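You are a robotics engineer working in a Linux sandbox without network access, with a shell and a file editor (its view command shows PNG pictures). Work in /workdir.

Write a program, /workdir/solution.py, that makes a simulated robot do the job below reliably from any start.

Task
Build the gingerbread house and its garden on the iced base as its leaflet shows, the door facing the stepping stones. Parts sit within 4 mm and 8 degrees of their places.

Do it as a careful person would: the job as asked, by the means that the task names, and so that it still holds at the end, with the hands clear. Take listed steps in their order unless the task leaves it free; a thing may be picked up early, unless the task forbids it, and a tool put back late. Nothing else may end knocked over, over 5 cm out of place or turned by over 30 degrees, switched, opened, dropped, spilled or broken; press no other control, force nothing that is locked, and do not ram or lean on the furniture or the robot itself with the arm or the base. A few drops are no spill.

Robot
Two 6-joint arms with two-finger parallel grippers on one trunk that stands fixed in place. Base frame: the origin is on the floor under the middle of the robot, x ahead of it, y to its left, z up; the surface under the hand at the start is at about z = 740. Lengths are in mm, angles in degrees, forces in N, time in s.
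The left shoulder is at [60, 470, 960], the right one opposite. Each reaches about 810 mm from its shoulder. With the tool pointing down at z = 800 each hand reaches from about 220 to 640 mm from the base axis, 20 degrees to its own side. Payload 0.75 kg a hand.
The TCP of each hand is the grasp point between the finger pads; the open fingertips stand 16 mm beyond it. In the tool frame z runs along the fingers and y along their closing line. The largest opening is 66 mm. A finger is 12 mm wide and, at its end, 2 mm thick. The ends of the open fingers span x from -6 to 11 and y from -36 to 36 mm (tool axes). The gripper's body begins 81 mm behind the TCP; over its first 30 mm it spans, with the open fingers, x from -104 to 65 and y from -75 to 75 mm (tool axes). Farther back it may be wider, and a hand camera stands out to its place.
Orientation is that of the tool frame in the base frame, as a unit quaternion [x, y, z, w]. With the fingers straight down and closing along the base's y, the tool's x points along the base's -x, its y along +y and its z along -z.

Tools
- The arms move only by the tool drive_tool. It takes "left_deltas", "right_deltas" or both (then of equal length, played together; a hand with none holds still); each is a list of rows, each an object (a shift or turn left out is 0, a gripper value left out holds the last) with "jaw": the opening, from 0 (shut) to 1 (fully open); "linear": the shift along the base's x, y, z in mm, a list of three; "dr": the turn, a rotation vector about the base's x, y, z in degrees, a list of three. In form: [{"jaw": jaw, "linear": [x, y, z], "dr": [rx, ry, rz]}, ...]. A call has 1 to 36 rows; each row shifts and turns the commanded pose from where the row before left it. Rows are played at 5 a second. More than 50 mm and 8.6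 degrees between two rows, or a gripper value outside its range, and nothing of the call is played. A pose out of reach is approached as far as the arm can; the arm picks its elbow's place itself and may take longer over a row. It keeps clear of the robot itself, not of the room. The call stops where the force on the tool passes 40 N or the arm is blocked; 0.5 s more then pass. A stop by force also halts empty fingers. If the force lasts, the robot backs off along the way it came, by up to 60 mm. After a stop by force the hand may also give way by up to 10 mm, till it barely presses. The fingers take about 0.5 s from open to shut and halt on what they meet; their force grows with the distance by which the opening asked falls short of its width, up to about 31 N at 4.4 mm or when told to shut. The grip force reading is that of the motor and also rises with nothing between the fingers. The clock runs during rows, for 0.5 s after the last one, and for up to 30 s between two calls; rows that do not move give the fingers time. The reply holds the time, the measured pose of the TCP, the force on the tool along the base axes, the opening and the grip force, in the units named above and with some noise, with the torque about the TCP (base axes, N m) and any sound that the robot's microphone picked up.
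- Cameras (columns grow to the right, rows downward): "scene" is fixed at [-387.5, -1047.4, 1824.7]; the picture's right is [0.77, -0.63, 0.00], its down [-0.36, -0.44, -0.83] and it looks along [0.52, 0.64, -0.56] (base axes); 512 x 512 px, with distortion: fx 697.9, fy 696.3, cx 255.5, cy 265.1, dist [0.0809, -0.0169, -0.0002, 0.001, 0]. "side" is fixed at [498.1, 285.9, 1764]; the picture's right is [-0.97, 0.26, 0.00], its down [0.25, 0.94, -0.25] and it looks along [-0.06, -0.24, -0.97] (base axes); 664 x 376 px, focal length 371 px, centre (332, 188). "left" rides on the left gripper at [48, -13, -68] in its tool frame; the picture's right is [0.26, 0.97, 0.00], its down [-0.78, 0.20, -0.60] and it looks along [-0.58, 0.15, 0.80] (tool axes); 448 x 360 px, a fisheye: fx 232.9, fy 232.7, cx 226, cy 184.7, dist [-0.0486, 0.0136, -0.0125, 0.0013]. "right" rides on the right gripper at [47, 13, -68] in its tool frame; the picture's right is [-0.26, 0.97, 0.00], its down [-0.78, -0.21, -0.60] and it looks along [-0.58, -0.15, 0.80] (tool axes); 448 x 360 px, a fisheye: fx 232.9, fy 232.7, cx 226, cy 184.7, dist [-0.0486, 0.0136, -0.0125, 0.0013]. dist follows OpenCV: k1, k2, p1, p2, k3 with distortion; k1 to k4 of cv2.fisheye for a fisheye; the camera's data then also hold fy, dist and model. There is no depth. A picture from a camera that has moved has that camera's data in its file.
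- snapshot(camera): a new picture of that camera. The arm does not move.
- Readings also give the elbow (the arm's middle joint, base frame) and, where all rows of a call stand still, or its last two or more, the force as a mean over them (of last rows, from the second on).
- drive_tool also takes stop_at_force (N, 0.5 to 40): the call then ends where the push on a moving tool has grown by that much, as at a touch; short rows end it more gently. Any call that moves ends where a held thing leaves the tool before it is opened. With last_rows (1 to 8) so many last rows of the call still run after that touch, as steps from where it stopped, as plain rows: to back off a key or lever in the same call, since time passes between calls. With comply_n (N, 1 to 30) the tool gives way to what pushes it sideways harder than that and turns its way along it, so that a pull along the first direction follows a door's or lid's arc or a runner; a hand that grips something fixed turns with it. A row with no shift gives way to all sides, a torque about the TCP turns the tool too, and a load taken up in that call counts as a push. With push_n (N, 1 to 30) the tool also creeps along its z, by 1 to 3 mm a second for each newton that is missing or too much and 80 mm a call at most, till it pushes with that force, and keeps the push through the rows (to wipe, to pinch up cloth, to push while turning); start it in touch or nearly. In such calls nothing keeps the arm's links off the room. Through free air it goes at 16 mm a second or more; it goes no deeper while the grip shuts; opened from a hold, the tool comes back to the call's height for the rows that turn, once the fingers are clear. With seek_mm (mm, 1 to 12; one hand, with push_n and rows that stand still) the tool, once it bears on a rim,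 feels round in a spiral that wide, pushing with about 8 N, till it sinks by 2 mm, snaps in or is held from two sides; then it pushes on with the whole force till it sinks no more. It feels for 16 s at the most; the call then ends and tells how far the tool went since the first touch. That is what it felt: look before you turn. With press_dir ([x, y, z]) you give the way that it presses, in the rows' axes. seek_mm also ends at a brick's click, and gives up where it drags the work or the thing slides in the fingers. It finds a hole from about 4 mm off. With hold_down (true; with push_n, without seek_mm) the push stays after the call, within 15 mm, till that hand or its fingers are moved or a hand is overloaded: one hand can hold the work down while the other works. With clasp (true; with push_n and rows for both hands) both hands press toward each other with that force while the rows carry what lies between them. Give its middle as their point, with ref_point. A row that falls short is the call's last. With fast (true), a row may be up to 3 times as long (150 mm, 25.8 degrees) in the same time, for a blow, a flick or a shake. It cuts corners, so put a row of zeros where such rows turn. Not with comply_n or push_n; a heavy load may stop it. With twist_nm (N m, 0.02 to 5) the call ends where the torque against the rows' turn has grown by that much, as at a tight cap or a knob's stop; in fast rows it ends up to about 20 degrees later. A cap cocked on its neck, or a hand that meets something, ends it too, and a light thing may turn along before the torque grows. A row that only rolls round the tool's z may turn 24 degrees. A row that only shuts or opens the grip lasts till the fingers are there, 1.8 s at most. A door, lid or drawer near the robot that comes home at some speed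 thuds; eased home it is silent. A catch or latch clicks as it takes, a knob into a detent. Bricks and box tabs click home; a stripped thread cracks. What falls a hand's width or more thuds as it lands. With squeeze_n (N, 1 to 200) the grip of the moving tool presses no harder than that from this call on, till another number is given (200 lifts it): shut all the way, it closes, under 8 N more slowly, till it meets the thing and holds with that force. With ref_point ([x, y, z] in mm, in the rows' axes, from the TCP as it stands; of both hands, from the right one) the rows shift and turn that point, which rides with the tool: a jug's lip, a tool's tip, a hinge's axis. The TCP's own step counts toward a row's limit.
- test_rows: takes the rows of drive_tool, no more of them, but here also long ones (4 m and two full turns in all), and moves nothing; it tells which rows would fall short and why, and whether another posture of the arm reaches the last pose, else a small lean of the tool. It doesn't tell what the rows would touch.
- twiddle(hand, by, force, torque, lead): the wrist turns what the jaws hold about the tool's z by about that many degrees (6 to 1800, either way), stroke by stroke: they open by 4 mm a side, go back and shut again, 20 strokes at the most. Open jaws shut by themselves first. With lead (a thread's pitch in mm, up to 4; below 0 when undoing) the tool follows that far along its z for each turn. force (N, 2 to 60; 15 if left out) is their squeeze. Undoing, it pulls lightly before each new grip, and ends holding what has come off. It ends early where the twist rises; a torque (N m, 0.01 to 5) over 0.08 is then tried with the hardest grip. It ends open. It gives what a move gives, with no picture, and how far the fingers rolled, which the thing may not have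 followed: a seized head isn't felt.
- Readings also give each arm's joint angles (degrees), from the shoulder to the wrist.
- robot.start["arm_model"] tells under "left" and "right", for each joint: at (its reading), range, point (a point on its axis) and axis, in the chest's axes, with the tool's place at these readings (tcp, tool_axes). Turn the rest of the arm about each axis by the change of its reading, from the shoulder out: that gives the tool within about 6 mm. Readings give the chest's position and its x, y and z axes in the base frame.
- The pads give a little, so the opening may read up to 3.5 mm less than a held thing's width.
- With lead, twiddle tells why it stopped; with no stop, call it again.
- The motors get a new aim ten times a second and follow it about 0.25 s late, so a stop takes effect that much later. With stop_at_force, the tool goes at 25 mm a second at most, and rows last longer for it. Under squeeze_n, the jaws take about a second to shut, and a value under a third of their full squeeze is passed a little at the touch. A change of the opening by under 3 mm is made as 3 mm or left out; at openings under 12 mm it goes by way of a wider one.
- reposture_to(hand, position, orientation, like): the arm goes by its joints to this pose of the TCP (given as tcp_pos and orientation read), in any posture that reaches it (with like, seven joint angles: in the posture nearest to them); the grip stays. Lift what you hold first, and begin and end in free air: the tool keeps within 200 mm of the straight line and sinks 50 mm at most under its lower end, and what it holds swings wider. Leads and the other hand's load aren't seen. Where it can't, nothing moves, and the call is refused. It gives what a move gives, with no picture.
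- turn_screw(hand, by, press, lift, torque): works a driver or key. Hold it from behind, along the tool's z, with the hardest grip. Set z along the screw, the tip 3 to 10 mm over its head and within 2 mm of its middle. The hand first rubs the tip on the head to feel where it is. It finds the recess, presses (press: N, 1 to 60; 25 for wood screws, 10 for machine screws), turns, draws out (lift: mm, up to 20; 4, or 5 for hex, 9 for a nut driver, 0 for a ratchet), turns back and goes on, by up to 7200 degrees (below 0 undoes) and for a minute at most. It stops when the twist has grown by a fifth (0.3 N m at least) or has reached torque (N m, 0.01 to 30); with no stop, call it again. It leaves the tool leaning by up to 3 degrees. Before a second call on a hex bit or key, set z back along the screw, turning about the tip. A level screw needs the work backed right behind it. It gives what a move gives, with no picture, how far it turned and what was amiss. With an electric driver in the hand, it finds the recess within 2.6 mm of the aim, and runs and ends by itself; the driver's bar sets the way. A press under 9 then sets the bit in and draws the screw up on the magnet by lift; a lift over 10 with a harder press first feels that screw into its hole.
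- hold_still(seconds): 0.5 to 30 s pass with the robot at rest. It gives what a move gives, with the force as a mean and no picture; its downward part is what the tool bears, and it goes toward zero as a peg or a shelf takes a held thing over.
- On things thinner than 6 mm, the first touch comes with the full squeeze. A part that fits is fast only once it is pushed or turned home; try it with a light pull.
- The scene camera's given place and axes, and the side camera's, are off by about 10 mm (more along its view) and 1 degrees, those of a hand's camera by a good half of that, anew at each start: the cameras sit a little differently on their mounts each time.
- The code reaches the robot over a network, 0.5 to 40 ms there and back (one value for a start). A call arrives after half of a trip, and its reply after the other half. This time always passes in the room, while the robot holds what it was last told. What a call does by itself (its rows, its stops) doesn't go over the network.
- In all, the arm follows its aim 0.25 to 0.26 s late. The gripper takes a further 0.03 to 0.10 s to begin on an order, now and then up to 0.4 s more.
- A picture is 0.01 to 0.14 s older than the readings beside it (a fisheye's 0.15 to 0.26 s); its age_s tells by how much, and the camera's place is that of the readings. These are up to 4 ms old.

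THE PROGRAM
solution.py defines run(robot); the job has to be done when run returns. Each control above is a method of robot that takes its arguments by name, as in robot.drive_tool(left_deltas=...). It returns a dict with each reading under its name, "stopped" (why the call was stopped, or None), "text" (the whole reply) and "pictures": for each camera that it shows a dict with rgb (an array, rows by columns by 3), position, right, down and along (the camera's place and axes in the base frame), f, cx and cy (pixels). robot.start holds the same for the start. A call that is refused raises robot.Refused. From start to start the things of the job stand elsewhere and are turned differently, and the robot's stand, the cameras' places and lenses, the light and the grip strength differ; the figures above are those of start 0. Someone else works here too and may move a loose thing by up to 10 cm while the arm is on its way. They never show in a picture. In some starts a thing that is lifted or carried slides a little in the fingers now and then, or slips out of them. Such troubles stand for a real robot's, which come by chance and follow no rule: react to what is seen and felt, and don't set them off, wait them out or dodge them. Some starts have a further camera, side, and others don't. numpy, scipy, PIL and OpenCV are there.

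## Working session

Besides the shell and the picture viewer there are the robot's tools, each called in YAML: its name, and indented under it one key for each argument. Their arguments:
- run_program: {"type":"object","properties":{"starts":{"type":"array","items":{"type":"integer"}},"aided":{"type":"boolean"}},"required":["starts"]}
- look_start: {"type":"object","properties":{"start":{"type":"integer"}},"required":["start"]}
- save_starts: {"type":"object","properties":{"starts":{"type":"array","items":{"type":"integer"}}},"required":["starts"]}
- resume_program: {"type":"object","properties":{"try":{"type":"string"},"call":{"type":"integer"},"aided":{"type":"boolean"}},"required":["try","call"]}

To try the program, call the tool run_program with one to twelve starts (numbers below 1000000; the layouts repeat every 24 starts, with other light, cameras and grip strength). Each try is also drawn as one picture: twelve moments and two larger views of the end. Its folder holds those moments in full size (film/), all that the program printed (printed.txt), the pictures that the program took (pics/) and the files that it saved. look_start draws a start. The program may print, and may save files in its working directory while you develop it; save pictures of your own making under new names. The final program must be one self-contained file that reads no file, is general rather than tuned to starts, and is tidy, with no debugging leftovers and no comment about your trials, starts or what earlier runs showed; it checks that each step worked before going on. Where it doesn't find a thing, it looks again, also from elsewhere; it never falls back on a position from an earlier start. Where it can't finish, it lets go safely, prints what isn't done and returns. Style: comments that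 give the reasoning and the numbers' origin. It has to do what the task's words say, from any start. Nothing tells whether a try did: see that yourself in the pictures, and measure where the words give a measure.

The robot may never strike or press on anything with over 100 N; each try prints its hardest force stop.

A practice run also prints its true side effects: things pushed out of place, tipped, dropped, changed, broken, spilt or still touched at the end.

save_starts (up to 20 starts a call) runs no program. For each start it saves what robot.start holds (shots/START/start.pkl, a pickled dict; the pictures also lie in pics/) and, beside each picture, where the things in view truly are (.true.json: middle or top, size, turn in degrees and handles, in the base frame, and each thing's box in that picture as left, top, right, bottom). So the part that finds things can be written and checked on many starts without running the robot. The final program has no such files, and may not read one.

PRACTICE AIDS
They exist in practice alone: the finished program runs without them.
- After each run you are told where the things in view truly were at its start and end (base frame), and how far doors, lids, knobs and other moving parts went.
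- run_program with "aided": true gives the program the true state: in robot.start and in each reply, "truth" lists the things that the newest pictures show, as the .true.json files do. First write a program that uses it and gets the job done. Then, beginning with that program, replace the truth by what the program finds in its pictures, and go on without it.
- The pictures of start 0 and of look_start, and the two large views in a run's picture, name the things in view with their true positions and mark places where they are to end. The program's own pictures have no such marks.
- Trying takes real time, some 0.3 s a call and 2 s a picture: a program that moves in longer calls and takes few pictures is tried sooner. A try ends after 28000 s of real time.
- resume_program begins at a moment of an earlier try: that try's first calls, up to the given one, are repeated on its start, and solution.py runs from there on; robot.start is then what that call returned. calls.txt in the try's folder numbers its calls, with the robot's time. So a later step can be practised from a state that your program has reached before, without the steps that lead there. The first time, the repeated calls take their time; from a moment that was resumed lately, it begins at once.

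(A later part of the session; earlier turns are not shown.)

```bash
cd /workdir; cat src/e_vision.py
```

```text
# ---------------------------------------------------------------------------------------------
# Pictures
# ---------------------------------------------------------------------------------------------

# A colour is a list of limits (a, b, l, c): each asks that a ln(R/G) + b ln(G/B) + l ln(G/level)
# + c be positive, and is met in full at 0.5. `level` is the green of the table in that picture.
COLOURS = {
    'white': [(0, -1.3, 1.3, 0.2)],
    'sugar': [(-3, -3, 1, 1.0)],
    'wood': [(-3, -3, 0.6, 1.7), (0, 6, 0, -0.6), (5, 0, 0, 0.3), (0, 0, 1.5, 1.5)],
    'ginger': [(9, -5, 0, -1.1), (7, 0, 0, -1.8), (-2, 2, 0, 1.0)],
    'green': [(-4, 1, 0, -0.7)],
    'cocoa': [(7, -4.5, -1, -0.75), (0, 0, -2, -0.3), (6, 0, 0, -0.5)],
    'orange': [(4, 2.5, 1.2, -2.9), (-2, 3, 0, 0.3)],
    'red': [(3, -3, 0, -0.75)],
    'cream': [(-5, -2, 0.3, 1.25), (0, 10, 0, -0.35), (8, 0, 0, 0.8), (0, 0, 2, 1.6)],
}
FICKLE = 'cream'   # it takes on the tint of what is near: grey by the fingers, tan by the table


class View:
    """One picture of a hand camera, with the camera's pose (x right, y down, z along)."""
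    FIELD = 57.0   # degrees off the axis at which the fisheye's round picture ends

    def __init__(self, picture, pose, hands):
        self.rgb, self.pose, self.hands = np.float32(picture['rgb']), pose, hands
        self.focal = np.array([picture['f'], picture['fy']])
        self.middle = np.array([picture['cx'], picture['cy']])
        self.lens = [*picture['dist'][3::-1], 1.0]
        self.balance = np.ones(3, np.float32)
        self.maps = {}

    @property
    def eye(self):
        return self.pose[:3, 3]

    def project(self, points):
        local = (points - self.eye) @ self.pose[:3, :3]
        sideways = norm(local[..., :2]) + 1e-9
        angle = np.minimum(np.arctan2(sideways, local[..., 2]), 1.3)
        scale = angle * np.polyval(self.lens, angle ** 2) / sideways
        return local[..., :2] * scale[..., None] * self.focal + self.middle

    def frames(self, points):
        """Which points fall within the picture, a few pixels from its border."""
        pixels = self.project(points)
        return ((angle_between(points - self.eye, self.pose[:3, 2]) < self.FIELD)
                & (pixels > 4).all(-1) & (pixels < np.array(self.rgb.shape[1::-1]) - 5).all(-1))

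    def shows(self, points, things=()):
        return self.frames(points) & in_sight(self.eye, points, self.hands, things)

    def tints(self):
        """ln(R/G), ln(G/B) and ln(G/level) for each pixel; the 6 keeps dark grain quiet."""
        logs = np.log(cv2.GaussianBlur(self.rgb, (0, 0), 0.6) * self.balance + 6)
        red, green, blue = np.moveaxis(logs, -1, 0)
        wooden = (green - blue > 0.25) & (red - green > 0.15) & (red - green < 0.5)
        level = np.percentile(green[wooden], 60) if wooden.mean() > 0.01 else np.log(110)
        return np.dstack([red - green, green - blue, green - level])

    def likeness(self, colour):
        """How much each pixel looks like that colour, from 0 to 1."""
        if 'tints' not in self.maps:
            self.maps['tints'] = self.tints()
        if colour not in self.maps:
            limits = np.float32(COLOURS[colour])
            worst = (self.maps['tints'] @ limits[:, :3].T + limits[:, 3]).min(-1)
            self.maps[colour] = np.clip(worst + 0.5, 0, 1)
        return self.maps[colour]

    def slope(self, colour, blur):
        """The gradient of the blurred likeness, scaled to 1 across a clean edge.

        For the FICKLE colour any change counts: this gives its gradient's xx, 2 xy and yy.
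        """
        image = np.log(self.rgb + 20) if colour == FICKLE else self.likeness(colour)
        smooth = cv2.GaussianBlur(image, (0, 0), blur)
        x, y = (cv2.Sobel(smooth, -1, k, 1 - k, ksize=1, scale=1.25 * np.hypot(blur, 1))
                for k in (1, 0))
        if colour != FICKLE:
            return cv2.merge([x, y])
        products = cv2.merge([(x * x).sum(-1), 2 * (x * y).sum(-1), (y * y).sum(-1)])
        size = np.sqrt(products[..., :1] + products[..., 2:]) + 1e-6
        return products / size / (size + 0.4)


def in_sight(eye, points, balls, things):
    """Which points the eye sees past the balls (the arms) and the things."""
    reach = norm(eye - points)
    way = (eye - points) / reach[:, None]
    centres = balls[:, :3] - eye
    depth = np.clip(-way @ centres.T, 0, reach[:, None])
    miss = (centres ** 2).sum(1) + depth * (depth + 2 * way @ centres.T)
    free = (miss > (balls[:, 3] + 1) ** 2).all(1)
    steps = np.r_[span(1.5, 30, 1.5), span(34, 150, 4)]   # finer than the thinnest plate
    for thing in things:
        nearest = np.clip(((thing.centre - points) * way).sum(1), 0, reach)[:, None] * way + points
        rays = np.flatnonzero(free & (norm(nearest - thing.centre) < norm(thing.size)))
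        if len(rays):
            marched = points[rays, None] + way[rays, None] * steps[:, None]
            free[rays] = (thing.distance(marched, 0.5) > -0.3).all(1)
    return free


def sample(image, pixels):
    pixels = np.float32(pixels)
    return cv2.remap(image, pixels[..., 0], pixels[..., 1], cv2.INTER_LINEAR,
                     borderMode=cv2.BORDER_REPLICATE)


def showing(edges, eye):
    """The edge samples that face an eye: their points, the ways out across them, their courses."""
    points, first, second, bevel = np.split(edges, (3, 6, 9), axis=1)
    sight = unit(eye - points)
    a, b = (first * sight).sum(1, keepdims=True), (second * sight).sum(1, keepdims=True)
    out = unit(np.sign(a) * (a * second - b * first))
    keep = np.where(bevel == PAINTED, a > 0.3, a * b < 0)[:, 0]
    cut = np.minimum(*((normal * out).sum(1, keepdims=True) for normal in (first, second)))
    points = points - np.maximum(bevel, 0) * cut * out
    return points[keep], out[keep], unit(np.cross(out, sight))[keep]


class Trace:
    """Where one colour's edges of a thing should lie in one view, and how they move with it."""

    def __init__(self, view, colour, thing, pivot, others):
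        self.view, self.colour = view, colour
        eye = apply(inverse(thing.pose), view.eye)
        points, out, course = showing(EDGES[thing.kind][colour], eye)
        points = apply(thing.pose, points)
        out, course = out @ thing.pose[:3, :3].T, course @ thing.pose[:3, :3].T
        seen = view.shows(points + 0.8 * out, [thing, *others])
        points, out, course = points[seen], out[seen], course[seen]
        self.points, self.pixels = points, view.project(points)
        self.course = unit(view.project(points + 0.1 * course) - self.pixels)
        self.out = self.course[:, ::-1] * [1, -1]
        self.out *= np.sign(((view.project(points + 0.1 * out) - self.pixels) * self.out).sum(1)
                            )[:, None]
        axes = pivot[:3, :3].T[:, None]
        levers = np.radians(np.cross(axes, points - pivot[:3, 3]))
        moves = np.concatenate([axes + 0 * points, levers])
        self.motion = (view.project(points + 0.1 * moves) - self.pixels) / 0.1   # (6, n, 2)

    def agreement(self, steps, slope):
        """For each small step of the thing, the colour's summed fall across the edges."""
        pixels = self.pixels + np.tensordot(steps, self.motion, 1)
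        x, y = np.float32(self.out.T)
        weights = np.c_[x * x, x * y, y * y] if self.colour == FICKLE else -np.c_[x, y]
        return (sample(slope, pixels) * weights).sum((1, 2))

    def offsets(self, reach):
        """Pixels outward to the likeliest edge on each sample's normal, and how sure each is."""
        ticks = span(-reach - 2, reach + 2, 0.5)
        line = self.pixels[:, None] + ticks[:, None] * self.out[:, None]
        rgb = sum(sample(self.view.rgb, line + k * self.course[:, None]) for k in (-1, 0, 1)) / 3
        like = sample(self.view.likeness(self.colour), line)
        contrast = norm(rgb[:, 3:] - rgb[:, :-3])   # over 1.5 px, about the lens's blur
        contrast = (contrast[:, 1:] + contrast[:, :-1])[:, 2:-2] / 2
        inner, outer = like[:, :-8] / 2 + like[:, 1:-7] / 2, like[:, 8:] / 2 + like[:, 7:-1] / 2
        # The colour should end here; a mere change of shade within it counts for less.
        fitting = np.clip(0.25 * inner + 1.5 * (inner - outer), 0.6 * (self.colour == FICKLE), 1)
        best = np.clip((np.sqrt(contrast) * fitting).argmax(1), 1, contrast.shape[1] - 2)
        rows = np.arange(len(best))
        for _ in range(2):   # the colours choose the edge, the contrast's peak places it
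            best = np.clip(best - 1 + np.argmax([contrast[rows, best + k] for k in (-1, 0, 1)], 0),
                           1, contrast.shape[1] - 2)
        before, peak, after = (contrast[rows, best + k] for k in (-1, 0, 1))
        fraction = 0.5 * (before - after) / np.minimum(before - 2 * peak + after, -1e-6)
        sure = fitting[rows, best] * np.clip(peak / 20 - 0.25, 0, 1) * (np.abs(fraction) <= 0.5)
        return ticks[4:-4][best] + 0.5 * np.clip(fraction, -0.5, 0.5), sure


class Fit:
    """A thing's pose, fitted to pictures from a guess.

    `spread` tells how far off the guess may be, as six deviations along and about the axes of
    `pivot`. The result has `pose`, `count` (edge samples in sight), `match` (the share of them
    that lie on a fitting edge) and `information` (what the pictures tell of the six values).
    """

    def __init__(self, kind, guess, views, spread, others=(), pivot=None):
        self.thing, self.guess, self.views, self.others = Thing(kind, guess), guess, views, others
        self.pivot = guess if pivot is None else pivot
        self.spread, self.step = np.array(spread, float), np.zeros(6)
        self.count, self.match, self.information = 0, 0.0, np.zeros((6, 6))
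        self.search()
        for reach in (3.0, 2.0, 1.5):
            self.refine(reach)
        self.thing.pose = self.pose

    @property
    def pose(self):
        return self.pivot @ nudge(self.step) @ inverse(self.pivot) @ self.guess

    @property
    def doubt(self):
        return np.sqrt(np.diag(np.linalg.inv(self.information + np.diag(self.spread ** -2))))

    def traces(self):
        self.thing.pose = self.pose
        pivot = self.pivot @ shift(*self.step[:3])
        traces = [Trace(view, colour, self.thing, pivot, self.others)
                  for view in self.views for colour in EDGES[self.thing.kind]]
        return [trace for trace in traces if len(trace.pixels)]

    def search(self):
        """Try many steps, then ever closer ones around the best, on ever sharper pictures."""
        random = np.random.default_rng(0)
        for blur, shares in ((3.0, (1.0, 0.45, 0.25)), (1.2, (0.2, 0.1, 0.05))):
            traces, best = self.traces(), np.zeros((1, 6))
            count = sum(len(trace.pixels) for trace in traces)
            if not count:
                return
            slopes = [trace.view.slope(trace.colour, blur) for trace in traces]
            for share in shares:
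                size = 1200 if share == 1 else 300
                steps = np.vstack([best, best[random.integers(len(best), size=size)]
                                   + random.normal(size=(size, 6)) * self.spread * share])
                score = sum(t.agreement(steps, slope) for t, slope in zip(traces, slopes)) / count
                score -= 0.003 * (((self.step + steps) / self.spread) ** 2).sum(1)
                best = steps[np.argsort(-score)[:12]]
            self.step = self.step + best[0]

    def refine(self, reach):
        traces = self.traces()
        self.count, self.match = sum(len(trace.pixels) for trace in traces), 0.0
        if self.count < 8:
            return
        offsets, sure = np.hstack([trace.offsets(reach) for trace in traces])
        rates = np.hstack([(trace.motion * trace.out).sum(-1) for trace in traces]).T
        prior, change = np.diag(self.spread ** -2), np.zeros(6)
        for _ in range(6):
            # Errors of neighbouring samples go together, so each counts as if good to 0.6 px.
            weights = sure / (1 + ((offsets - rates @ change) / (0.35 * reach)) ** 2) / 0.6 ** 2
            self.information = rates.T @ (rates * weights[:, None])
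            change = np.linalg.solve(self.information + prior,
                                     rates.T @ (weights * offsets) - prior @ self.step)
        self.step = self.step + change
        self.match = np.mean(np.minimum(2 * sure, 1) * (np.abs(offsets - rates @ change) < 1.0))


def mosaic(views, colours, ground, others=()):
    """The likeness to each colour at a level grid of points, from the views that show it best."""
    coarse = ground[::4, ::4]
    total, maps = 1e-12, np.zeros((len(colours), *ground.shape[:2]), np.float32)
    for view in views:
        # Near and steep views show the most, and smear upright things the least.
        weight = ((view.eye[2] - coarse[..., 2]) * 250 / norm(coarse - view.eye) ** 2) ** 8
        weight *= view.shows(coarse.reshape(-1, 3), others).reshape(weight.shape)
        weight, pixels = (cv2.warpAffine(np.float32(a), np.eye(2, 3) * 4, ground.shape[1::-1],
                                         borderMode=cv2.BORDER_REPLICATE)
                          for a in (weight, view.project(coarse)))
        total = total + weight
        maps += weight * [sample(view.likeness(colour), pixels) for colour in colours]
    return maps / total


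def sweep(kind, rest, views, others=(), count=3, allowed=None):
    """Likely poses, best first, for a thing that lies as in pose `rest`, anywhere on the table.

    The views are laid onto the level of its edges and matched with those edges at every yaw.
    `allowed` tells for a grid of points where the thing's middle may be.
    """
    thing = Thing(kind, rest)
    size, rest = norm(thing.size), moved(rest, thing.centre * [-1, -1, 0])
    cell = 3.0 if size > 90 else 2.0 if size > 60 else 1.6
    marks, is_round = {}, SOLIDS[kind][0].thick is None and abs(rest[2, 2]) > 0.99
    for colour, edges in EDGES[kind].items():
        if is_round:   # of its rims only the widest stands out from above
            edges = edges[norm(edges[:, :2]) > 0.8 * thing.size[0]]
        points, out, _ = showing(edges, apply(inverse(rest), rest[:3, 3] + [30, 20, 3000]))
        if len(points):
            marks[colour] = apply(rest, points), out @ rest[:3, :3].T
    level = np.median(np.vstack([points for points, _ in marks.values()])[:, 2])
    ground = np.stack(np.broadcast_arrays(span(150, 850, cell), span(-560, 540, cell)[:, None],
                                          level), -1)
    maps = [cv2.GaussianBlur(image, (0, 0), 0.8) for image in mosaic(views, marks, ground, others)]
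    half = int(size / cell) + 6
    best, best_yaw = np.zeros(ground.shape[:2], np.float32), np.zeros(ground.shape[:2])
    for yaw in [0] if is_round else np.linspace(0, 360, int(2.6 * size / cell), endpoint=False):
        score = 0.0
        for image, (points, out) in zip(maps, marks.values()):
            stencil = np.zeros((2 * half + 1,) * 2, np.float32)
            for cells, weight in ((-1, 1.0), (1, -0.5), (3, -0.5)):
                spots = np.int32(np.round(apply(turn(2, yaw), points / cell + cells * out))) + half
                np.add.at(stencil, (spots[:, 1], spots[:, 0]), weight / len(spots) / len(marks))
            score = score + cv2.filter2D(image, -1, stencil)
        best_yaw[score > best], best = yaw, np.maximum(best, score)
    if allowed:
        best *= allowed(ground)
    poses = []
    while len(poses) < count and best.max() > 0.04:
        row, column = np.unravel_index(best.argmax(), best.shape)
        poses.append(flat(*ground[row, column, :2], best_yaw[row, column], 0) @ rest)
        cv2.circle(best, (int(column), int(row)), int(min(size / 2, 30) / cell) + 2, 0, -1)
    return poses


def agreements(kind, poses, views, blur):
    """For poses that are turned much alike: how many edge samples the views bear out."""
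    scores, middle = np.zeros(len(poses)), poses[len(poses) // 2]
    for view in views:
        for colour, edges in EDGES[kind].items():
            points, out, _ = showing(edges, apply(inverse(middle), view.eye))
            spots = apply(poses, points)
            seen = view.frames(spots)
            if seen.any():
                pixels = view.project(spots)
                out = unit(view.project(apply(poses, points + 0.1 * out)) - pixels)
                scores -= (seen * (sample(view.slope(colour, blur), pixels) * out).sum(-1)).sum(1)
    return scores
```

```bash
cd /workdir; cat src/f_arm.py src/g_bench.py
```

```text
# ---------------------------------------------------------------------------------------------
# One arm
# ---------------------------------------------------------------------------------------------

# Plates need a firm hold, or they turn between the pads. Sweets crack under the full squeeze, and
# soft ones keep a dent from 7 N on, which a light squeeze passes a little at the touch.
SQUEEZE = {**dict.fromkeys(PLATES, 25.0),
           'roof': 7.0, 'candy stick': 10.0, 'lollipop': 12.0, 'stem': 4.0, 'cap': 4.0}


class Arm(Chain):
    """Drives the true tool pose: the joint readings plus `zero`, which calibration finds."""
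    # Measured against the readings: a joint sticks till its order leads it by so many degrees.
    STICK = np.array([0.15, 0.9, 0.35, 0.15, 0.19, 0.14])

    def __init__(self, robot, name):
        super().__init__(name)
        self.robot, self.name = robot, name
        self.zero, self.trim, self.stick = np.zeros(6), np.zeros(6), self.STICK
        self.load, self.hold = None, None   # the thing in the hand, and its pose in the tool frame
        self.grasp, self.width = None, 0.0   # the tool's pose on it as meant, and its width there
        self.claim = None   # postures that the other arm has to keep out of
        self.read(robot.start)
        picture = robot.start['pictures'][name]
        camera = shift(*picture['position'])
        camera[:3, :3] = Rotation.from_matrix(
            np.transpose([picture[axis] for axis in ('right', 'down', 'along')])).as_matrix()
        self.mount = self.given_mount = inverse(self.pose) @ camera
        self.home = shift(300, -300 * self.sign, 1000) @ aim(35 * self.sign)
        self.order, self.adrift = self.pose, True

    def read(self, reply):
        """The joint angles come rounded to 0.1 degrees; the tool's reading sharpens them."""
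        q = np.delete(reply[f'{self.name}_joint angles'], 2)
        tool = shift(*reply[f'{self.name}_tcp_pos'])
        tool[:3, :3] = Rotation.from_quat(reply[f'{self.name}_orientation']).as_matrix()
        self.reading = q + np.linalg.lstsq(
            np.vstack([np.eye(6), self.jacobian(q)]),
            np.r_[np.zeros(6), difference(self.forward(q), tool)], rcond=None)[0]
        self.gap = reply[f'{self.name}_finger_gap']
        if self.load:
            self.load.pose = self.pose @ self.hold

    @property
    def q(self):
        return self.reading + self.zero

    @property
    def pose(self):
        return self.forward(self.q)

    def balls(self, q=None, gap=None, loaded=True):
        """The hand, the forearm and the load as balls in the room, for one or many postures."""
        frames = self.links(self.q if q is None else q)
        hand = hand_balls(self.gap if gap is None else gap)
        if self.load and loaded:
            hand = np.vstack([hand, carried(self.hold, PART_BALLS[self.load.kind])])
        return np.concatenate([carried(frames[-1], hand), carried(frames[2], FOREARM_BALLS)], -2)

    def reserved(self):
        """The balls where the arm is, and where it has said that it is about to go."""
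        postures = self.q if self.claim is None else np.vstack([self.q, self.claim])
        return self.balls(postures).reshape(-1, 4)

    def holds(self, width):
        """Whether the fingers stand on something that wide. The pads give by some millimetres."""
        return 0.6 * width - 2 < self.gap < width + 2.5

    def check_load(self):
        if self.load and not self.holds(self.width):
            self.load.lost, self.load = True, None
            raise Trouble(f'the {self.name} hand has lost its load')

    def take_up(self):
        """After a stop the commanded pose is unknown; an absolute move on the spot settles it."""
        try:
            self.read(self.robot.reposture_to(
                hand=self.name, position=self.order[:3, 3].tolist(),
                orientation=Rotation.from_matrix(self.order[:3, :3]).as_quat().tolist(),
                like=np.insert(self.reading, 2, 0).tolist()))
            self.adrift = False
        except self.robot.Refused:
            pass   # too near the other hand: the feedback bridges the offset till next time

    def play(self, orders, gap=None, **options):
        """Send poses (as the robot reads them) as rows."""
        rows = []
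        for order in orders:
            step, self.order = difference(self.order, order), order
            count = int(max(norm(step[:3]) / 49, norm(step[3:]) / 8.5)) + 1
            row = {'linear': (step[:3] / count).tolist(), 'dr': (step[3:] / count).tolist()}
            rows += [row if gap is None else {**row, 'jaw': min(gap / OPEN, 1.0)}] * count
        for first in range(0, len(rows), 36):
            reply = self.robot.drive_tool(**{f'{self.name}_deltas': rows[first:first + 36]},
                                          **options)
            self.read(reply)
            if reply['stopped']:
                self.order, self.adrift = self.forward(self.reading), True
            self.check_load()
            if reply['stopped']:
                raise Trouble(f'the {self.name} arm was stopped: {reply["stopped"]}')

    def order_for(self, q, lead=0.0):
        """The order that holds the joints at q, where shoulder and elbow sag under the arm."""
        frames = self.links(q)
        levers = [norm(frames[-1][..., :2, 3] + 3 * frames[4][..., :2, 3]
                       - 4 * frames[k][..., :2, 3]) / 4 for k in (1, 2)]
        sag = np.multiply.outer(levers[0], [0, -0.002, 0, 0, 0, 0])
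        sag += np.multiply.outer(levers[1], [0, 0, -0.0014, 0, 0, 0])
        return self.forward(q - self.zero + sag + self.trim + lead)

    def follow(self, path, gap=None, free=True):
        """Go through joint postures, one a row, leading each joint by its friction.

        In free air, what a joint misses by tells its sag and its friction at this place.
        """
        ways = np.transpose([courses(steps) for steps in np.diff([self.q, *path], axis=0).T])
        orders = list(self.order_for(path, self.stick * ways))
        # The last row takes the lead off again, or the joints would creep on.
        self.play(orders + [orders[-1], self.order_for(path[-1])], gap)
        if free:
            miss = 0.25 * np.clip(path[-1] - self.q, -0.6, 0.6)
            self.trim += miss
            self.stick = np.clip(self.stick + miss * ways[-1], 0.5 * self.STICK, 2 * self.STICK)

    def straight(self, pose, pace):
        """Postures along the straight line to a pose, `pace` mm a row and slower at its end."""
        step = difference(self.pose, pose)
        rows = max(norm(step[:3]) / pace, norm(step[3:]) / min(pace, 7.0))
        return self.solve(np.array([moved(self.pose, step * share) for share in eased(rows)]))

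    def glide(self, pose, pace=10.0, free=True):
        self.follow(self.straight(pose, pace), free=free)

    def settle(self, pose, within):
        """Try again, a few times at most. Each try scatters by 0.7 mm sideways and 1 mm in height."""
        for _ in range(3):
            if norm(difference(self.pose, pose) * [1, 1, 0.6, 1, 1, 1]) > within:
                self.follow(self.solve(pose)[None])

    def grip(self, gap, squeeze=18.0):
        self.play([self.order], gap, squeeze_n=squeeze)


def courses(steps):
    """For each of a joint's steps: the way it is going, or 0 where it hardly goes anywhere."""
    runs = np.r_[0, np.cumsum(np.diff(np.sign(steps)) != 0)]
    return np.clip(np.bincount(runs, steps)[runs] / 0.05, -1, 1)


def eased(rows):
    """Shares of a way that takes `rows` rows at full speed, with a soft start and a softer end."""
    speeds = np.r_[0.4, 0.75, np.ones(int(max(np.ceil(rows - 2.4), 0))), 0.7, 0.4, 0.15]
    speeds = speeds if rows > 1.2 else np.array([0.5, 0.5, 0.2])
    return np.cumsum(speeds) / speeds.sum()


# ---------------------------------------------------------------------------------------------
# The bench: what stands where, and how the arms get about without touching it
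# ---------------------------------------------------------------------------------------------

def ball_gaps(a, b):
    """The least gap between each cloud of balls in a and the one cloud b."""
    squares = (a[..., None, :3] ** 2).sum(-1) + (b[:, :3] ** 2).sum(-1) - 2 * a[..., :3] @ b[:, :3].T
    return (np.sqrt(np.maximum(squares, 0)) - a[..., 3:] - b[:, 3]).min((-1, -2))


def gap_to(balls, things):
    """The least gap between each cloud of balls and these things, as far as it is under 30 mm."""
    points, gaps = balls[..., :3], np.full(balls.shape[:-2], 30.0)
    low, high = points.reshape(-1, 3).min(0) - 70, points.reshape(-1, 3).max(0) + 70
    for thing in things:
        if norm(thing.centre - np.clip(thing.centre, low, high)) < norm(thing.size):
            gaps = np.minimum(gaps, (thing.distance(points) - balls[..., 3]).min(-1))
    return gaps


def from_side(way, weight=0.06):
    """A wish for Bench.post: to be seen from that direction."""
    return lambda ways, _: weight * angle_between(ways, way)


class Bench:
    ROOMY = 22.0   # the gap kept on free moves: the arm strays up to 10 mm from its path

    def __init__(self, robot):
        self.robot = robot
        self.arms = [Arm(robot, name) for name in ('left', 'right')]
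        self.things = []
        self.base = self.rack = None
        # Till the table is surveyed: keep over the tallest part, and short of a leaning leaflet.
        self.floor, self.far_end = TABLE + 115, 650.0
        self.left_end, self.right_end = np.inf, -np.inf   # of the room for the kit
        self.setbacks, self.random = 0, np.random.default_rng(0)
        self.balance = {arm: np.ones(3, np.float32) for arm in self.arms}

    def other(self, arm):
        return self.arms[arm is self.arms[0]]

    def whim(self, shape=None):
        """A chance cost that grows with each setback, so that a failed plan is not made again."""
        return 1.5 * self.setbacks * self.random.random(shape)

    def standing(self, *but):
        """The things that are in no hand."""
        loads = [arm.load for arm in self.arms]
        return [thing for thing in self.things if thing not in but and thing not in loads]

    def clearance(self, balls, things):
        """The least gap between each cloud of balls and the room with these things in it."""
        x, y, z = np.moveaxis(balls[..., :3], -1, 0)
        gaps = np.minimum(z - self.floor, np.maximum(x - 170, z - 835))   # the robot's platform
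        gaps = np.minimum(gaps, np.hypot(x - 20, y) - 60)                 # and its post
        gaps = np.minimum(gaps, 0.9 * (self.far_end - x) + 0.42 * (z - TABLE))
        # To the left of the rack stands someone else's work, up to 80 mm high.
        beside = np.maximum(self.left_end - y, 310 - x)
        gaps = np.minimum(gaps, np.maximum(beside, z - TABLE - 80))
        return np.minimum((gaps - balls[..., 3]).min(-1), gap_to(balls, things))

    def room_for(self, arm, q, gap=None, mind_other=True):
        """The gap that an arm would have in each posture, from the room and the other arm."""
        balls = arm.balls(q, gap)
        gaps = self.clearance(balls, self.standing())
        return np.minimum(gaps, ball_gaps(balls, self.other(arm).reserved())) if mind_other else gaps

    def detours(self, arm, goal):
        """Lists of postures through which a way may lead, the plainest first."""
        def off(pose, up, back):
            return [arm.solve(arm.lifted(pose @ shift(z=-back), up))] if up or back else []

        ends = [(0, 0), (50, 0), (0, 50), (110, 0), (50, 70)]
        for first, last in sorted(itertools.product(ends, ends), key=np.sum):
            yield off(arm.pose, *first) + off(goal, *last)
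        random = np.random.default_rng(0)
        for spread in np.linspace(0, 1, 24):
            first, last = (off(pose, random.uniform(10, 90), random.uniform(0, 70))[0]
                           for pose in (arm.pose, goal))
            middle = (first + last) / 2 + random.normal(size=6) * 25 * spread
            middle[:3] += (arm.solve(arm.home) - middle)[:3] * random.uniform(0.3, 1)
            yield [first, np.clip(middle, JOINT_LOW, JOINT_HIGH), last]

    def way(self, arm, goal, gap, roomy):
        """Joint postures, one a row, that lead to the goal pose clear of everything, or None.

        Near its ends, where it is slow, a way may be as tight as those ends are.
        """
        start, end = arm.q, arm.solve(goal)
        width = max(arm.gap, gap or 0)
        tight = self.room_for(arm, np.array([start, end]), width) - 2.5
        for corners in self.detours(arm, goal) if self.room_for(arm, end, gap) > 0 else []:
            corners = np.array([start, *corners, end])
            fine = np.vstack([np.linspace(a, b, int(np.abs(b - a).max() / 2) + 2)[:-1]
                              for a, b in zip(corners[:-1], corners[1:])] + [end])
            poses = arm.forward(fine)
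            shifts = norm(np.diff(poses[:, :3, 3], axis=0))
            turns = np.degrees(norm(np.diff(poses[:, :3, :3], axis=0).reshape(-1, 9)) / np.sqrt(2))
            gone = np.r_[0, np.cumsum(np.maximum(shifts, 2 * turns))]
            leeway = 0.25 * np.maximum(np.array([gone, gone[-1] - gone]) - 45, 0)
            needed = np.minimum(roomy, (tight[:, None] + leeway).min(0))
            if all((self.room_for(arm, fine[k::5], width) >= needed[k::5]).all()
                   for k in (0, 2, 4) if k < len(fine)):
                pace = np.interp(needed[1:], (6, self.ROOMY), (0.3, 1))
                rows = np.max([shifts / 44, turns / 7.6, np.abs(np.diff(fine, axis=0)).max(1) / 10],
                              axis=0)
                rows = np.r_[0, np.cumsum(rows / pace + 1e-6)]
                at = eased(rows[-1]) * rows[-1]
                return np.transpose([np.interp(at, rows, joint) for joint in fine.T])
        return None

    def travel(self, arm, goal, gap=None, shoo=True, must=True):
        """A free move. The other arm goes home first if it is in the way and may be shooed."""
        other = self.other(arm)
        if arm.adrift and self.room_for(arm, arm.q) > self.ROOMY:
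            arm.take_up()
        crowded = shoo and ball_gaps(arm.balls(arm.solve(goal), gap), other.balls()) < self.ROOMY
        path = None if crowded else self.way(arm, goal, gap, self.ROOMY)
        if path is None and shoo:
            with contextlib.suppress(Trouble):
                self.send_home(other)
            path = self.way(arm, goal, gap, self.ROOMY)
        if path is None and must:
            path = self.way(arm, goal, gap, self.ROOMY / 2)
        if path is not None:
            arm.trim *= 0.6   # what was learnt at one spot holds only in part at the next
            arm.follow(path, gap)
        elif must:
            raise Trouble(f'no free way for the {arm.name} arm')
        return path is not None

    def send_home(self, arm):
        if norm(difference(arm.pose, arm.home)) > 25:
            self.travel(arm, arm.home, shoo=False)

    def snap(self, arm):
        """A picture from where the arm stands. The still row first brings fresh readings."""
        arm.play([arm.order])
        picture = self.robot.snapshot(camera=arm.name)['pictures'][arm.name]
        hands = np.vstack([arm.balls(loaded=False)[:2 * len(FINGER)],
                           self.other(arm).balls(loaded=False)])
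        view = View(picture, arm.pose @ arm.mount, hands)
        view.balance = self.balance[arm]
        return view

    def look(self, *args, **options):
        return self.snap(self.post(*args, **options))

    def post(self, spots, arms=None, distances=(170, 220, 280), wish=from_side(Z), but=(), shoo=True):
        """Send an empty hand to the best place from which its camera sees these points.

        `wish` adds a cost, in seconds of travel, for each way to the eye and its posture.
        """
        spots = np.reshape(spots, (-1, 3))
        distance, slope, bearing, roll = grid(distances, (5, 20, 35, 50, 65, 80), span(0, 330, 30),
                                              span(0, 330, 30))
        # The fingers fill the picture's lower half, so the middle goes 16 degrees above its axis.
        cameras = (shift(*spots.mean(0)) @ turn(2, bearing) @ turn(1, slope) @ shift(z=distance)
                   @ turn(0, 180) @ turn(2, roll) @ turn(0, -16))
        offers = []
        for arm in arms or [arm for arm in self.arms if not arm.load]:
            poses = cameras @ inverse(arm.mount)
            index = np.flatnonzero(arm.slack(poses) > 5)
            q = arm.solve(poses[index])
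            costs = np.abs(q - arm.q).max(1) / 45 + (distance[index] - distances[0]) / 25
            costs += wish(unit(cameras[index, :3, 3] - spots.mean(0)), q) + self.whim(len(q))
            offers += [(cost, i, self.arms.index(arm), poses[i], False)
                       for cost, i in zip(costs, index)]
        # Each offer is weighed roughly, then with what hides the points, then tried.
        heapq.heapify(offers)
        things, sight, tries = [t for t in self.things if t not in but], {}, 0
        while offers and tries < 14:
            cost, i, side, pose, weighed = heapq.heappop(offers)
            arm = self.arms[side]
            q, blockers = arm.solve(pose), self.other(arm).balls(loaded=False)
            if not weighed:
                if (side, i // 12) not in sight:
                    sight[side, i // 12] = in_sight(cameras[i, :3, 3], spots, blockers, things).mean()
                if sight[side, i // 12] > 0.15 and self.room_for(arm, q, OPEN, not shoo) > self.ROOMY:
                    crowded = ball_gaps(arm.balls(q, OPEN), blockers) < self.ROOMY
                    cost += 8 * (1 - sight[side, i // 12]) + 3 * crowded
                    heapq.heappush(offers, (cost, i, side, pose, True))
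            elif self.travel(arm, pose, OPEN, shoo, must=False):
                return arm
            else:
                tries += 1
        raise Trouble('no place to look from')
```

```bash
cd /workdir; cat src/h_calibrate.py src/i_survey.py src/j_grasps.py
```

```text
# ---------------------------------------------------------------------------------------------
# Calibration on the iced base
# ---------------------------------------------------------------------------------------------

class Calibration:
    """Finds each arm's joint offsets and camera mount from many views of the base.

    The task gives the tool as 2 to 6 degrees off its readings and a hand camera as some
    millimetres and half a degree off its mount; DOUBT shares that out over the twelve unknowns.
    """
    DOUBT = np.array([1.2, 0.5, 0.5, 2.5, 1.5, 2.5, 4.0, 4.0, 8.0, 0.6, 0.6, 0.6])
    SCATTER = np.array([0.3, 0.3, 0.3, 0.06, 0.06, 0.06])   # of a pose, due to the readings

    def __init__(self, arms):
        self.arms, self.sightings, self.values = arms, [], np.zeros(25)
        self.moves = [0]   # the sightings before which the base has been moved

    def add(self, arm, view, fit):
        """Take in one fit of the base, update the arms and return the base's pose."""
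        weights = np.linalg.cholesky(np.linalg.inv(
            np.linalg.inv(fit.information + 1e-3 * np.eye(6)) + np.diag(self.SCATTER ** 2))).T
        self.sightings.append((self.arms.index(arm), arm.reading, weights, fit.pose,
                               inverse(fit.pose) @ view.pose))
        worst, result = self.solve(self.moves)
        if worst > 6:   # someone has moved the base: find out when
            splits = [self.moves + [k] for k in range(self.moves[-1] + 1, len(self.sightings))]
            for moves in splits:
                trial = self.solve(moves)[1]
                if trial.cost < result.cost - 15:
                    result, self.moves = trial, moves
        self.values = result.x[:25]
        for each, values in zip(self.arms, self.values[:24].reshape(2, 12)):
            each.zero, each.mount = values[:6], each.given_mount @ nudge(values[6:])
        return flat(*result.x[-3:], TABLE + self.values[24])

    def base_moved(self):
        self.moves = sorted({*self.moves, len(self.sightings)})

    def solve(self, moves):
        side, readings, weights, rough, seen = (np.array(a) for a in zip(*self.sightings))
        stay = np.searchsorted(moves, np.arange(len(side)), 'right') - 1

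        def errors(values):
            cameras = np.zeros((len(side), 4, 4))
            for k, (arm, own) in enumerate(zip(self.arms, values[:24].reshape(2, 12))):
                cameras[side == k] = (arm.forward(readings[side == k] + own[:6])
                                      @ arm.given_mount @ nudge(own[6:]))
            places = flat(*values[25:].reshape(-1, 3)[stay].T, TABLE + values[24])
            off = seen @ inverse(cameras) @ places
            turns = np.degrees(off[:, [2, 0, 1], [1, 2, 0]] - off[:, [1, 2, 0], [2, 0, 1]]) / 2
            misfit = np.einsum('nij,nj->ni', weights, np.c_[off[:, :3, 3], turns])
            return np.r_[values[:25] / np.r_[self.DOUBT, self.DOUBT, 1.0], misfit.ravel()]

        first = np.c_[rough[moves, :2, 3], yaw_of(rough[moves])]
        result = least_squares(errors, np.r_[self.values, first.ravel()], method='lm')
        return np.abs(result.fun).max(), result


# ---------------------------------------------------------------------------------------------
# Finding things
# ---------------------------------------------------------------------------------------------

class Surveyor(Bench):
    """The bench, with the means to find out what stands where."""
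    # Points to look at so that the pictures cover all of the table that the arms can reach.
    LOOKOUTS = [(500, -40), (290, -40), (660, -130), (660, -360), (470, -230), (480, -420),
                (280, -330), (280, 180), (430, 290), (610, 270)]

    def __init__(self, robot):
        super().__init__(robot)
        self.calibration = Calibration(self.arms)
        self.missing = [kind for kind, _ in PARTS]   # the parts whose place is not known
        self.overviews = 0

    def base_in(self, view):
        """The base's pose in one view, free in all six ways: the camera's own errors go in too."""
        others = self.standing(self.base) + [arm.load for arm in self.arms if arm.load]
        if self.base:
            fit = Fit('base', self.base.pose, [view], [4, 4, 3, 1, 1, 1.5], others)
            if fit.match > 0.75 and fit.count > 60:
                return fit
        fits = [Fit('base', pose, [view], [8, 8, 12, 4, 4, 2])
                for pose in sweep('base', flat(0, 0, 0), [view])]
        fits = [fit for fit in fits if fit.match > 0.7 and fit.count > 90]
        return max(fits, key=lambda fit: fit.match * fit.count, default=None)

    def calibrate(self, rounds):
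        """Look at the base from postures as unlike each other as may be."""
        for arm in self.arms:
            seen, lookouts = [], itertools.cycle([(520, -30), (480, 90), (520, -130), (360, 0)])

            def unlike(ways, q):
                apart = [norm((q - earlier) * [1.5, 1.5, 1, 1, 1, 0.5]) for earlier in seen]
                steep = angle_between(ways, Z)
                return np.maximum(steep - 35, 0) / 4 - (np.min(apart, 0) / 12 if seen else 0)

            fit = self.base
            for _ in range(rounds + 5):
                spot = np.r_[self.base.centre[:2] if fit else next(lookouts), TABLE + BASE_TOP + 1]
                view = self.look(spot, [arm], (215, 260, 340) if fit else (300, 380), unlike)
                fit = self.base_in(view)
                if fit:
                    seen.append(arm.q)
                    self.place_base(self.calibration.add(arm, view, fit))
                    self.weigh_colours(arm, view, fit)
                if len(seen) == rounds:
                    break
            else:
                raise Trouble('the iced base was not found')

    def weigh_colours(self, arm, view, fit):
        """The icing is white: it tells the camera's colour cast."""
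        x, y = grid(span(-120, 120, 12), span(-84, 84, 12))
        points = apply(fit.pose, np.c_[x, y, 0 * x + BASE_TOP])
        pixels = view.project(points[view.shows(points, self.standing(self.base))])
        rgb = sample(view.rgb, pixels[None])[0]
        rgb = rgb[(rgb.max(1) < 250) & (rgb[:, 2] > np.median(rgb[:, 2]) - 15)]
        if len(rgb) > 20:
            self.balance[arm] = (self.balance[arm] + np.median(rgb[:, 1:2] / rgb, axis=0)) / 2

    def place_base(self, pose):
        if not self.base:
            self.base = Thing('base', pose)
            self.things.append(self.base)
        for thing in self.things:
            if thing.seat is not None:
                thing.pose = pose @ thing.seat
        self.base.pose = pose

    def fit(self, kind, guess, views, but=(), loose=1.0):
        """Fit a thing that rests on something: it slides and turns more than it tips or rises."""
        pivot, spread = shift(*Thing(kind, guess).centre), [3, 3, 1, 1.5, 1.5, 3]
        if kind in PLATES and guess[2, 2] > 0.9:   # in a slot
            pivot, spread = guess, [3, 1, 0.7, 3, 1, 1.5]
        elif kind == 'lollipop':
            pivot, spread = shift(*guess[:3, 3]), [3, 3, 2, 6, 6, 6]
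        elif kind not in RESTS:
            spread = [3, 3, 0.2, 0.03, 0.03, 2]
        others = [thing for thing in self.things if thing not in but]
        return Fit(kind, guess, views, loose * np.array(spread), others, pivot)

    def survey(self):
        """Find the kit's holders and all its parts."""
        self.things, views = [self.base], self.overview()
        guesses = flat(*grid(span(730, 930, 4), span(-150, 250, 4)), 0)   # it faces the robot
        self.things.append(self.best_fit(
            'leaflet', guesses[[agreements('leaflet', guesses, views, 3).argmax()]], views).thing)
        rack = self.find_rack(views).thing
        self.things.append(rack)
        self.far_end, self.left_end = np.inf, rack.centre[1] + 125
        self.things.append(self.find_block(views).thing)
        self.right_end = self.things[-1].centre[1] - 115   # the table ends soon after the block
        self.rack = rack
        self.find_missing(views)
        self.floor = TABLE

    def overview(self):
        """Pictures of the whole table, each time from other places."""
        offset = 45 * bool(self.overviews) * turn(2, 137.5 * self.overviews)[:3, 0]
        views, self.overviews = [], self.overviews + 1
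        for spot in self.LOOKOUTS:
            with contextlib.suppress(Trouble):
                views.append(self.look([*spot, TABLE + 20] + offset, distances=(260, 300, 340)))
        return views

    def best_fit(self, kind, guesses, views, but=()):
        fits = [self.fit(kind, guess, views, but) for guess in guesses]
        if not fits or max(fit.match for fit in fits) < 0.25:
            raise Trouble(f'the {kind} was not found')
        return max(fits, key=lambda fit: fit.match)

    def find_rack(self, views, but=()):
        """Adds slanting views to the list: from above, a plate in the rack is a mere line."""
        others = [thing for thing in self.things if thing not in but]
        for rough in sweep('rack', flat(0, 0, 0), views, others, 1):
            inward = rough[:3, 0] * -np.sign(rough[0, 0])
            views += [self.look(rough[:3, 3] - depth * inward + 50 * Z, distances=(200, 240, 280),
                                wish=from_side(Z + lean * inward, 0.4))
                      for depth, lean in ((-110, 1.1), (-60, 0.6), (20, 0.6), (100, 0.6))]
            # One slot looks like the next, so only the rack's ends tell where its middle is.
            return self.best_fit('rack', rough @ shift(span(-82, 82, 41)), views[-4:], but)
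        raise Trouble('the rack was not found')

    def find_block(self, views, but=()):
        others = [thing for thing in self.things if thing not in but]
        guesses = sweep('block', flat(0, 0, 0), views, others, 3, self.resting_on(False, 30, but))
        return self.best_fit('block', guesses, views, but)

    def find_base(self, views, but=()):
        others = [thing for thing in self.things if thing not in but]
        return self.best_fit('base', sweep('base', flat(0, 0, 0), views, others), views, but)

    def find_missing(self, views):
        self.find_racked(views)
        for x, lean in ((100, -0.5), (-100, -0.8), (0, 0.5), (100, 0.5)):   # plates hide each other
            if set(self.missing) & set(PLATES):
                with contextlib.suppress(Trouble):
                    way = np.sign(self.rack.pose[0, 0]) * self.rack.pose[:3, 0]
                    spots = self.rack.centre + x * way + np.outer((-30, 0, 30), Y) + 55 * Z
                    views = views + [self.look(spots, wish=from_side(Z + lean * way, 0.3))]
                    self.find_racked(views[-1:])
        for kind in sorted(self.missing, key=lambda kind: kind == 'stem'):   # the faintest is last
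            with contextlib.suppress(Trouble):
                self.things.append(Thing(kind, self.search(kind, views)))
                self.missing.remove(kind)

    def resting_on(self, holder, margin=4.0, but=()):
        """Tells where something can lie: on the bare table, or else on a holder's bare top."""
        things = self.standing(*but)

        def allowed(ground):
            low, high = (ground * [1, 1, 0] + (TABLE + height) * Z for height in (3, 24))
            if holder:
                taken = [t.distance(high, margin) < margin for t in things if t.kind in RESTS]
                return ~np.any(taken, axis=0) & np.any(
                    [t.distance(low, 0.1) <= 0 for t in things if t.kind in HOLDERS], axis=0)
            return np.all([t.distance(low, margin) >= margin for t in things]
                          + [ground[..., 1] < self.left_end], axis=0)
        return allowed

    def find_racked(self, views):
        """Look for the missing plates in the rack's slots."""
        views, fits = sorted(views, key=lambda view: norm(view.eye - self.rack.centre))[:5], []
        for kind, slot in itertools.product(sorted(set(self.missing) & set(PLATES)), RACK_SLOTS):
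            room = 100 - SOLIDS[kind][0].size[0]
            places, leans = grid(span(-room, room, 2.5), (-6, 0, 6))
            poses = self.rack.pose @ flat(slot, places, 90, 5) @ turn(0, leans)
            scores = agreements(kind, poses, views, 2)
            while scores.max() > 2.4 * len(views):
                best = scores.argmax()
                scores[np.abs(places - places[best]) < (105 - room) * 1.2] = 0
                fits.append(self.fit(kind, poses[best], views))
        # A third of the samples find some edge by chance; what counts is how many more do.
        for fit in sorted(fits, key=lambda fit: (0.35 - fit.match) * fit.count):
            if (fit.thing.kind in self.missing and self.vacant(fit.thing)
                    and fit.match > (0.35 if len(views) > 1 else 0.55) and fit.count > 25):
                self.missing.remove(fit.thing.kind)
                self.things.append(fit.thing)

    def lying(self, kind, views):
        """Batches of poses at which a part may lie, the likeliest ways of lying first."""
        for holder in (True, False) if kind in ('cap', 'candy stick') else (False, True):
            level, allowed = TABLE + 19 * holder, self.resting_on(holder)
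            for rest in RESTS[kind][::-1 if kind == 'stem' else 1]:
                yield sweep(kind, raised(rest, level), views, self.things, 4, allowed)
            if kind == 'lollipop':   # over an edge or leaning in the block's hole: go by its ball
                for height, lean in [(BALL_RADIUS, 75)] + [(30, 25)] * holder:
                    for ball in sweep(kind, shift(z=level + height), views, self.things, 1,
                                      allowed):
                        yield ball @ turn(2, span(0, 340, 20)) @ turn(0, lean)
        yield [self.base.pose @ seat for each, seat in PARTS if each == kind]

    def search(self, kind, views):
        """The pose of a part of this kind that is not among the known things."""
        def nearest(spot):
            return [view for view in sorted(views, key=lambda view: norm(view.eye - spot))
                    if view.shows(spot[None])[0]][:3]

        batches = ([self.fit(kind, guess, nearest(Thing(kind, guess).centre)) for guess in batch]
                   for batch in self.lying(kind, views))
        for fits in batches:
            fits = [fit for fit in fits if fit.match > 0.3 and self.vacant(fit.thing)]
            for fit in sorted(fits, key=lambda fit: -fit.match)[:2]:
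                fit = self.confirm(fit)
                if fit:
                    return fit.pose
        raise Trouble(f'a {kind} was not found')

    def vacant(self, part):
        """Whether a part can be there without passing through a known one."""
        points = apply(part.pose, PART_BALLS[part.kind][:, :3])
        return all((thing.distance(points) < 2.0).mean() < 0.2 for thing in self.things
                   if thing.kind not in HOLDERS)

    def refit(self, kind, guess, views, but=()):
        """Fit a part that may have shifted or tipped: ever more loosely till it matches well."""
        fits = []
        for loose in (1, 3, 6):
            fits.append(self.fit(kind, guess, views, but, loose))
            if loose > 1:
                fits[-1] = self.fit(kind, fits[-1].pose, views, but, 1.5)
            if fits[-1].match > 0.7:
                break
        return max(fits, key=lambda fit: fit.match - 0.07 * fits.index(fit))

    def confirm(self, fit):
        """Bear a fit out by a close look."""
        try:
            view = self.look(fit.thing.centre)
        except Trouble:
            return None
        fit = self.refit(fit.thing.kind, fit.pose, [view] + fit.views[:1])
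        sure = fit.match > (0.7 if FICKLE in EDGES[fit.thing.kind] else 0.5)
        return fit if sure and fit.count > 20 and self.vacant(fit.thing) else None


# ---------------------------------------------------------------------------------------------
# The ways to hold each kind
# ---------------------------------------------------------------------------------------------

# The turns that leave a part looking the same.
SPINS = turn(2, span(0, 345, 15))
SYMMETRY = {kind: turn(2, [0, 180]) for kind in PLATES}
SYMMETRY.update({'roof': shift()[None], 'lollipop': SPINS, 'stem': SPINS, 'cap': SPINS,
                 'candy stick': np.vstack([SPINS, SPINS @ turn(0, 180)])})


def fingertips(past=0.0):
    """Turns a frame into a tool pose whose fingertips reach `past` beyond that frame's origin."""
    return shift(-TIP_X, 0, np.asarray(past) - TIP_Z)


class Grasps:
    """Tool poses in a part's frame, with the part's width there and a cost for a poor hold.

    Each stands for all that its part's symmetry makes of it, as the hand cannot tell those apart.
    """

    def __init__(self, kind, *sets):
        tools, widths, costs = (np.concatenate(column) for column in zip(*sets))
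        balls = carried(tools, hand_balls(widths + 6))
        free = (Thing(kind, shift()).distance(balls[..., :3], 20) - balls[..., 3]).min(-1) > 0.5
        self.kind, self.tools, self.widths, self.costs = kind, tools[free], widths[free], costs[free]

    def around(self, pose):
        """The tool poses at a part, by grasp and by symmetry."""
        return pose @ SYMMETRY[self.kind] @ self.tools[:, None]


def by_faces(solid):
    """A plate between the pads, from any side. Off its middle, a push turns it in the grip."""
    step = max(solid.size[0] / 4, 6.5)
    tilts = np.r_[span(-60, 60, 10), span(80, 280, 20)]
    x, z, tilt, roll = grid(step * np.arange(4), span(6, 2 * solid.size[2], 0.8 * step), tilts,
                            (0, 180))
    tools = shift(x, 0, z) @ aim(0, tilt, roll) @ fingertips()
    across, back = grid((-4, 0, 4), (1, 5, 9, 13, 17))
    pad = apply(tools, np.c_[TIP_X + across, 0 * back, TIP_Z - back])
    inside = solid.planar(pad[..., 0], pad[..., 2]) < 0
    cover, root = inside.mean(1), apply(tools, [TIP_X, 0, TIP_Z - 30])
    keep = (cover > 0.55) & (inside[:, back < 6].mean(1) > 0.8)
    keep &= solid.planar(root[:, 0], root[:, 2]) > -3   # no deeper than the hand backs off
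    costs = 4 * (1 - cover) + np.abs(pad[..., 0].mean(1)) / 12
    return tools[keep], np.full(keep.sum(), solid.thick), costs[keep]


def by_rim(solid):
    """A plate that has fallen flat, between two places on its rim that face each other."""
    points, normals = along(np.vstack([solid.outline, solid.outline[:1]]), 6)
    i, j = np.nonzero(norm(points[:, None] - points) > 0)
    line = points[i] - points[j]
    slant = np.maximum(angle_between(line, normals[i]), angle_between(-line, normals[j]))
    middle = (points[i] + points[j]) / 2
    costs = 6 + slant / 6 + norm(middle - solid.centre[::2]) / 10
    good = np.flatnonzero((slant < 24) & (norm(line) < OPEN - 5) & (middle[:, 0] >= 0)
                          & (solid.planar(*middle.T) < -2))
    pick, tilt = grid(good[np.argsort(costs[good])[:40]], (-30, -15, 0, 15, 30))
    past = solid.thick / 2 - 1 - TIP_HALF * np.abs(np.sin(np.radians(tilt)))
    frames = shift(middle[pick, 0], 0, middle[pick, 1]) @ turn(0, 90)
    tools = frames @ aim(heading(line[pick]) - 90, tilt) @ fingertips(past)
    return (np.vstack([tools, tools @ shift(2 * TIP_X) @ turn(2, 180)]),
            np.tile(norm(line[pick]), 2), np.tile(costs[pick], 2))


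def about_axis(width, heights, pasts, tilts, bearings=(0,), rolls=(0, 180), axis=(0, 0, 0)):
    """A round part, at these heights on its axis. The farther past that, the safer the hold."""
    height, past, bearing, tilt, roll = grid(heights, pasts, bearings, tilts, rolls)
    tools = shift(*axis[:2], height) @ aim(bearing, tilt, roll) @ fingertips(past)
    return tools, np.full(len(tools), width), 0.4 * (max(pasts) - past) + 0.02 * np.abs(height)


GRASPS = {kind: Grasps(kind, by_faces(SOLIDS[kind][0]), by_rim(SOLIDS[kind][0])) for kind in PLATES}
GRASPS.update({kind: Grasps(kind, about_axis(*how)) for kind, how in {
    'roof': (19.0, [17], [2, 5], [0, 10, 20, *span(30, 54, 4)], span(0, 345, 15), (0, 180), KNOB),
    'candy stick': (9.0, [0, -22], [1, 2.5, 4], span(40, 140, 10)),
    'lollipop': (23.0, [0], [4], span(0, 110, 5), [0], span(0, 345, 15)),
    'stem': (18.0, [19, 24], [3, 6], span(0, 130, 5)),
    'cap': (28.0, [5], [1, 2, 3], [*span(0, 50, 5), *span(130, 180, 10)])}.items()})
```

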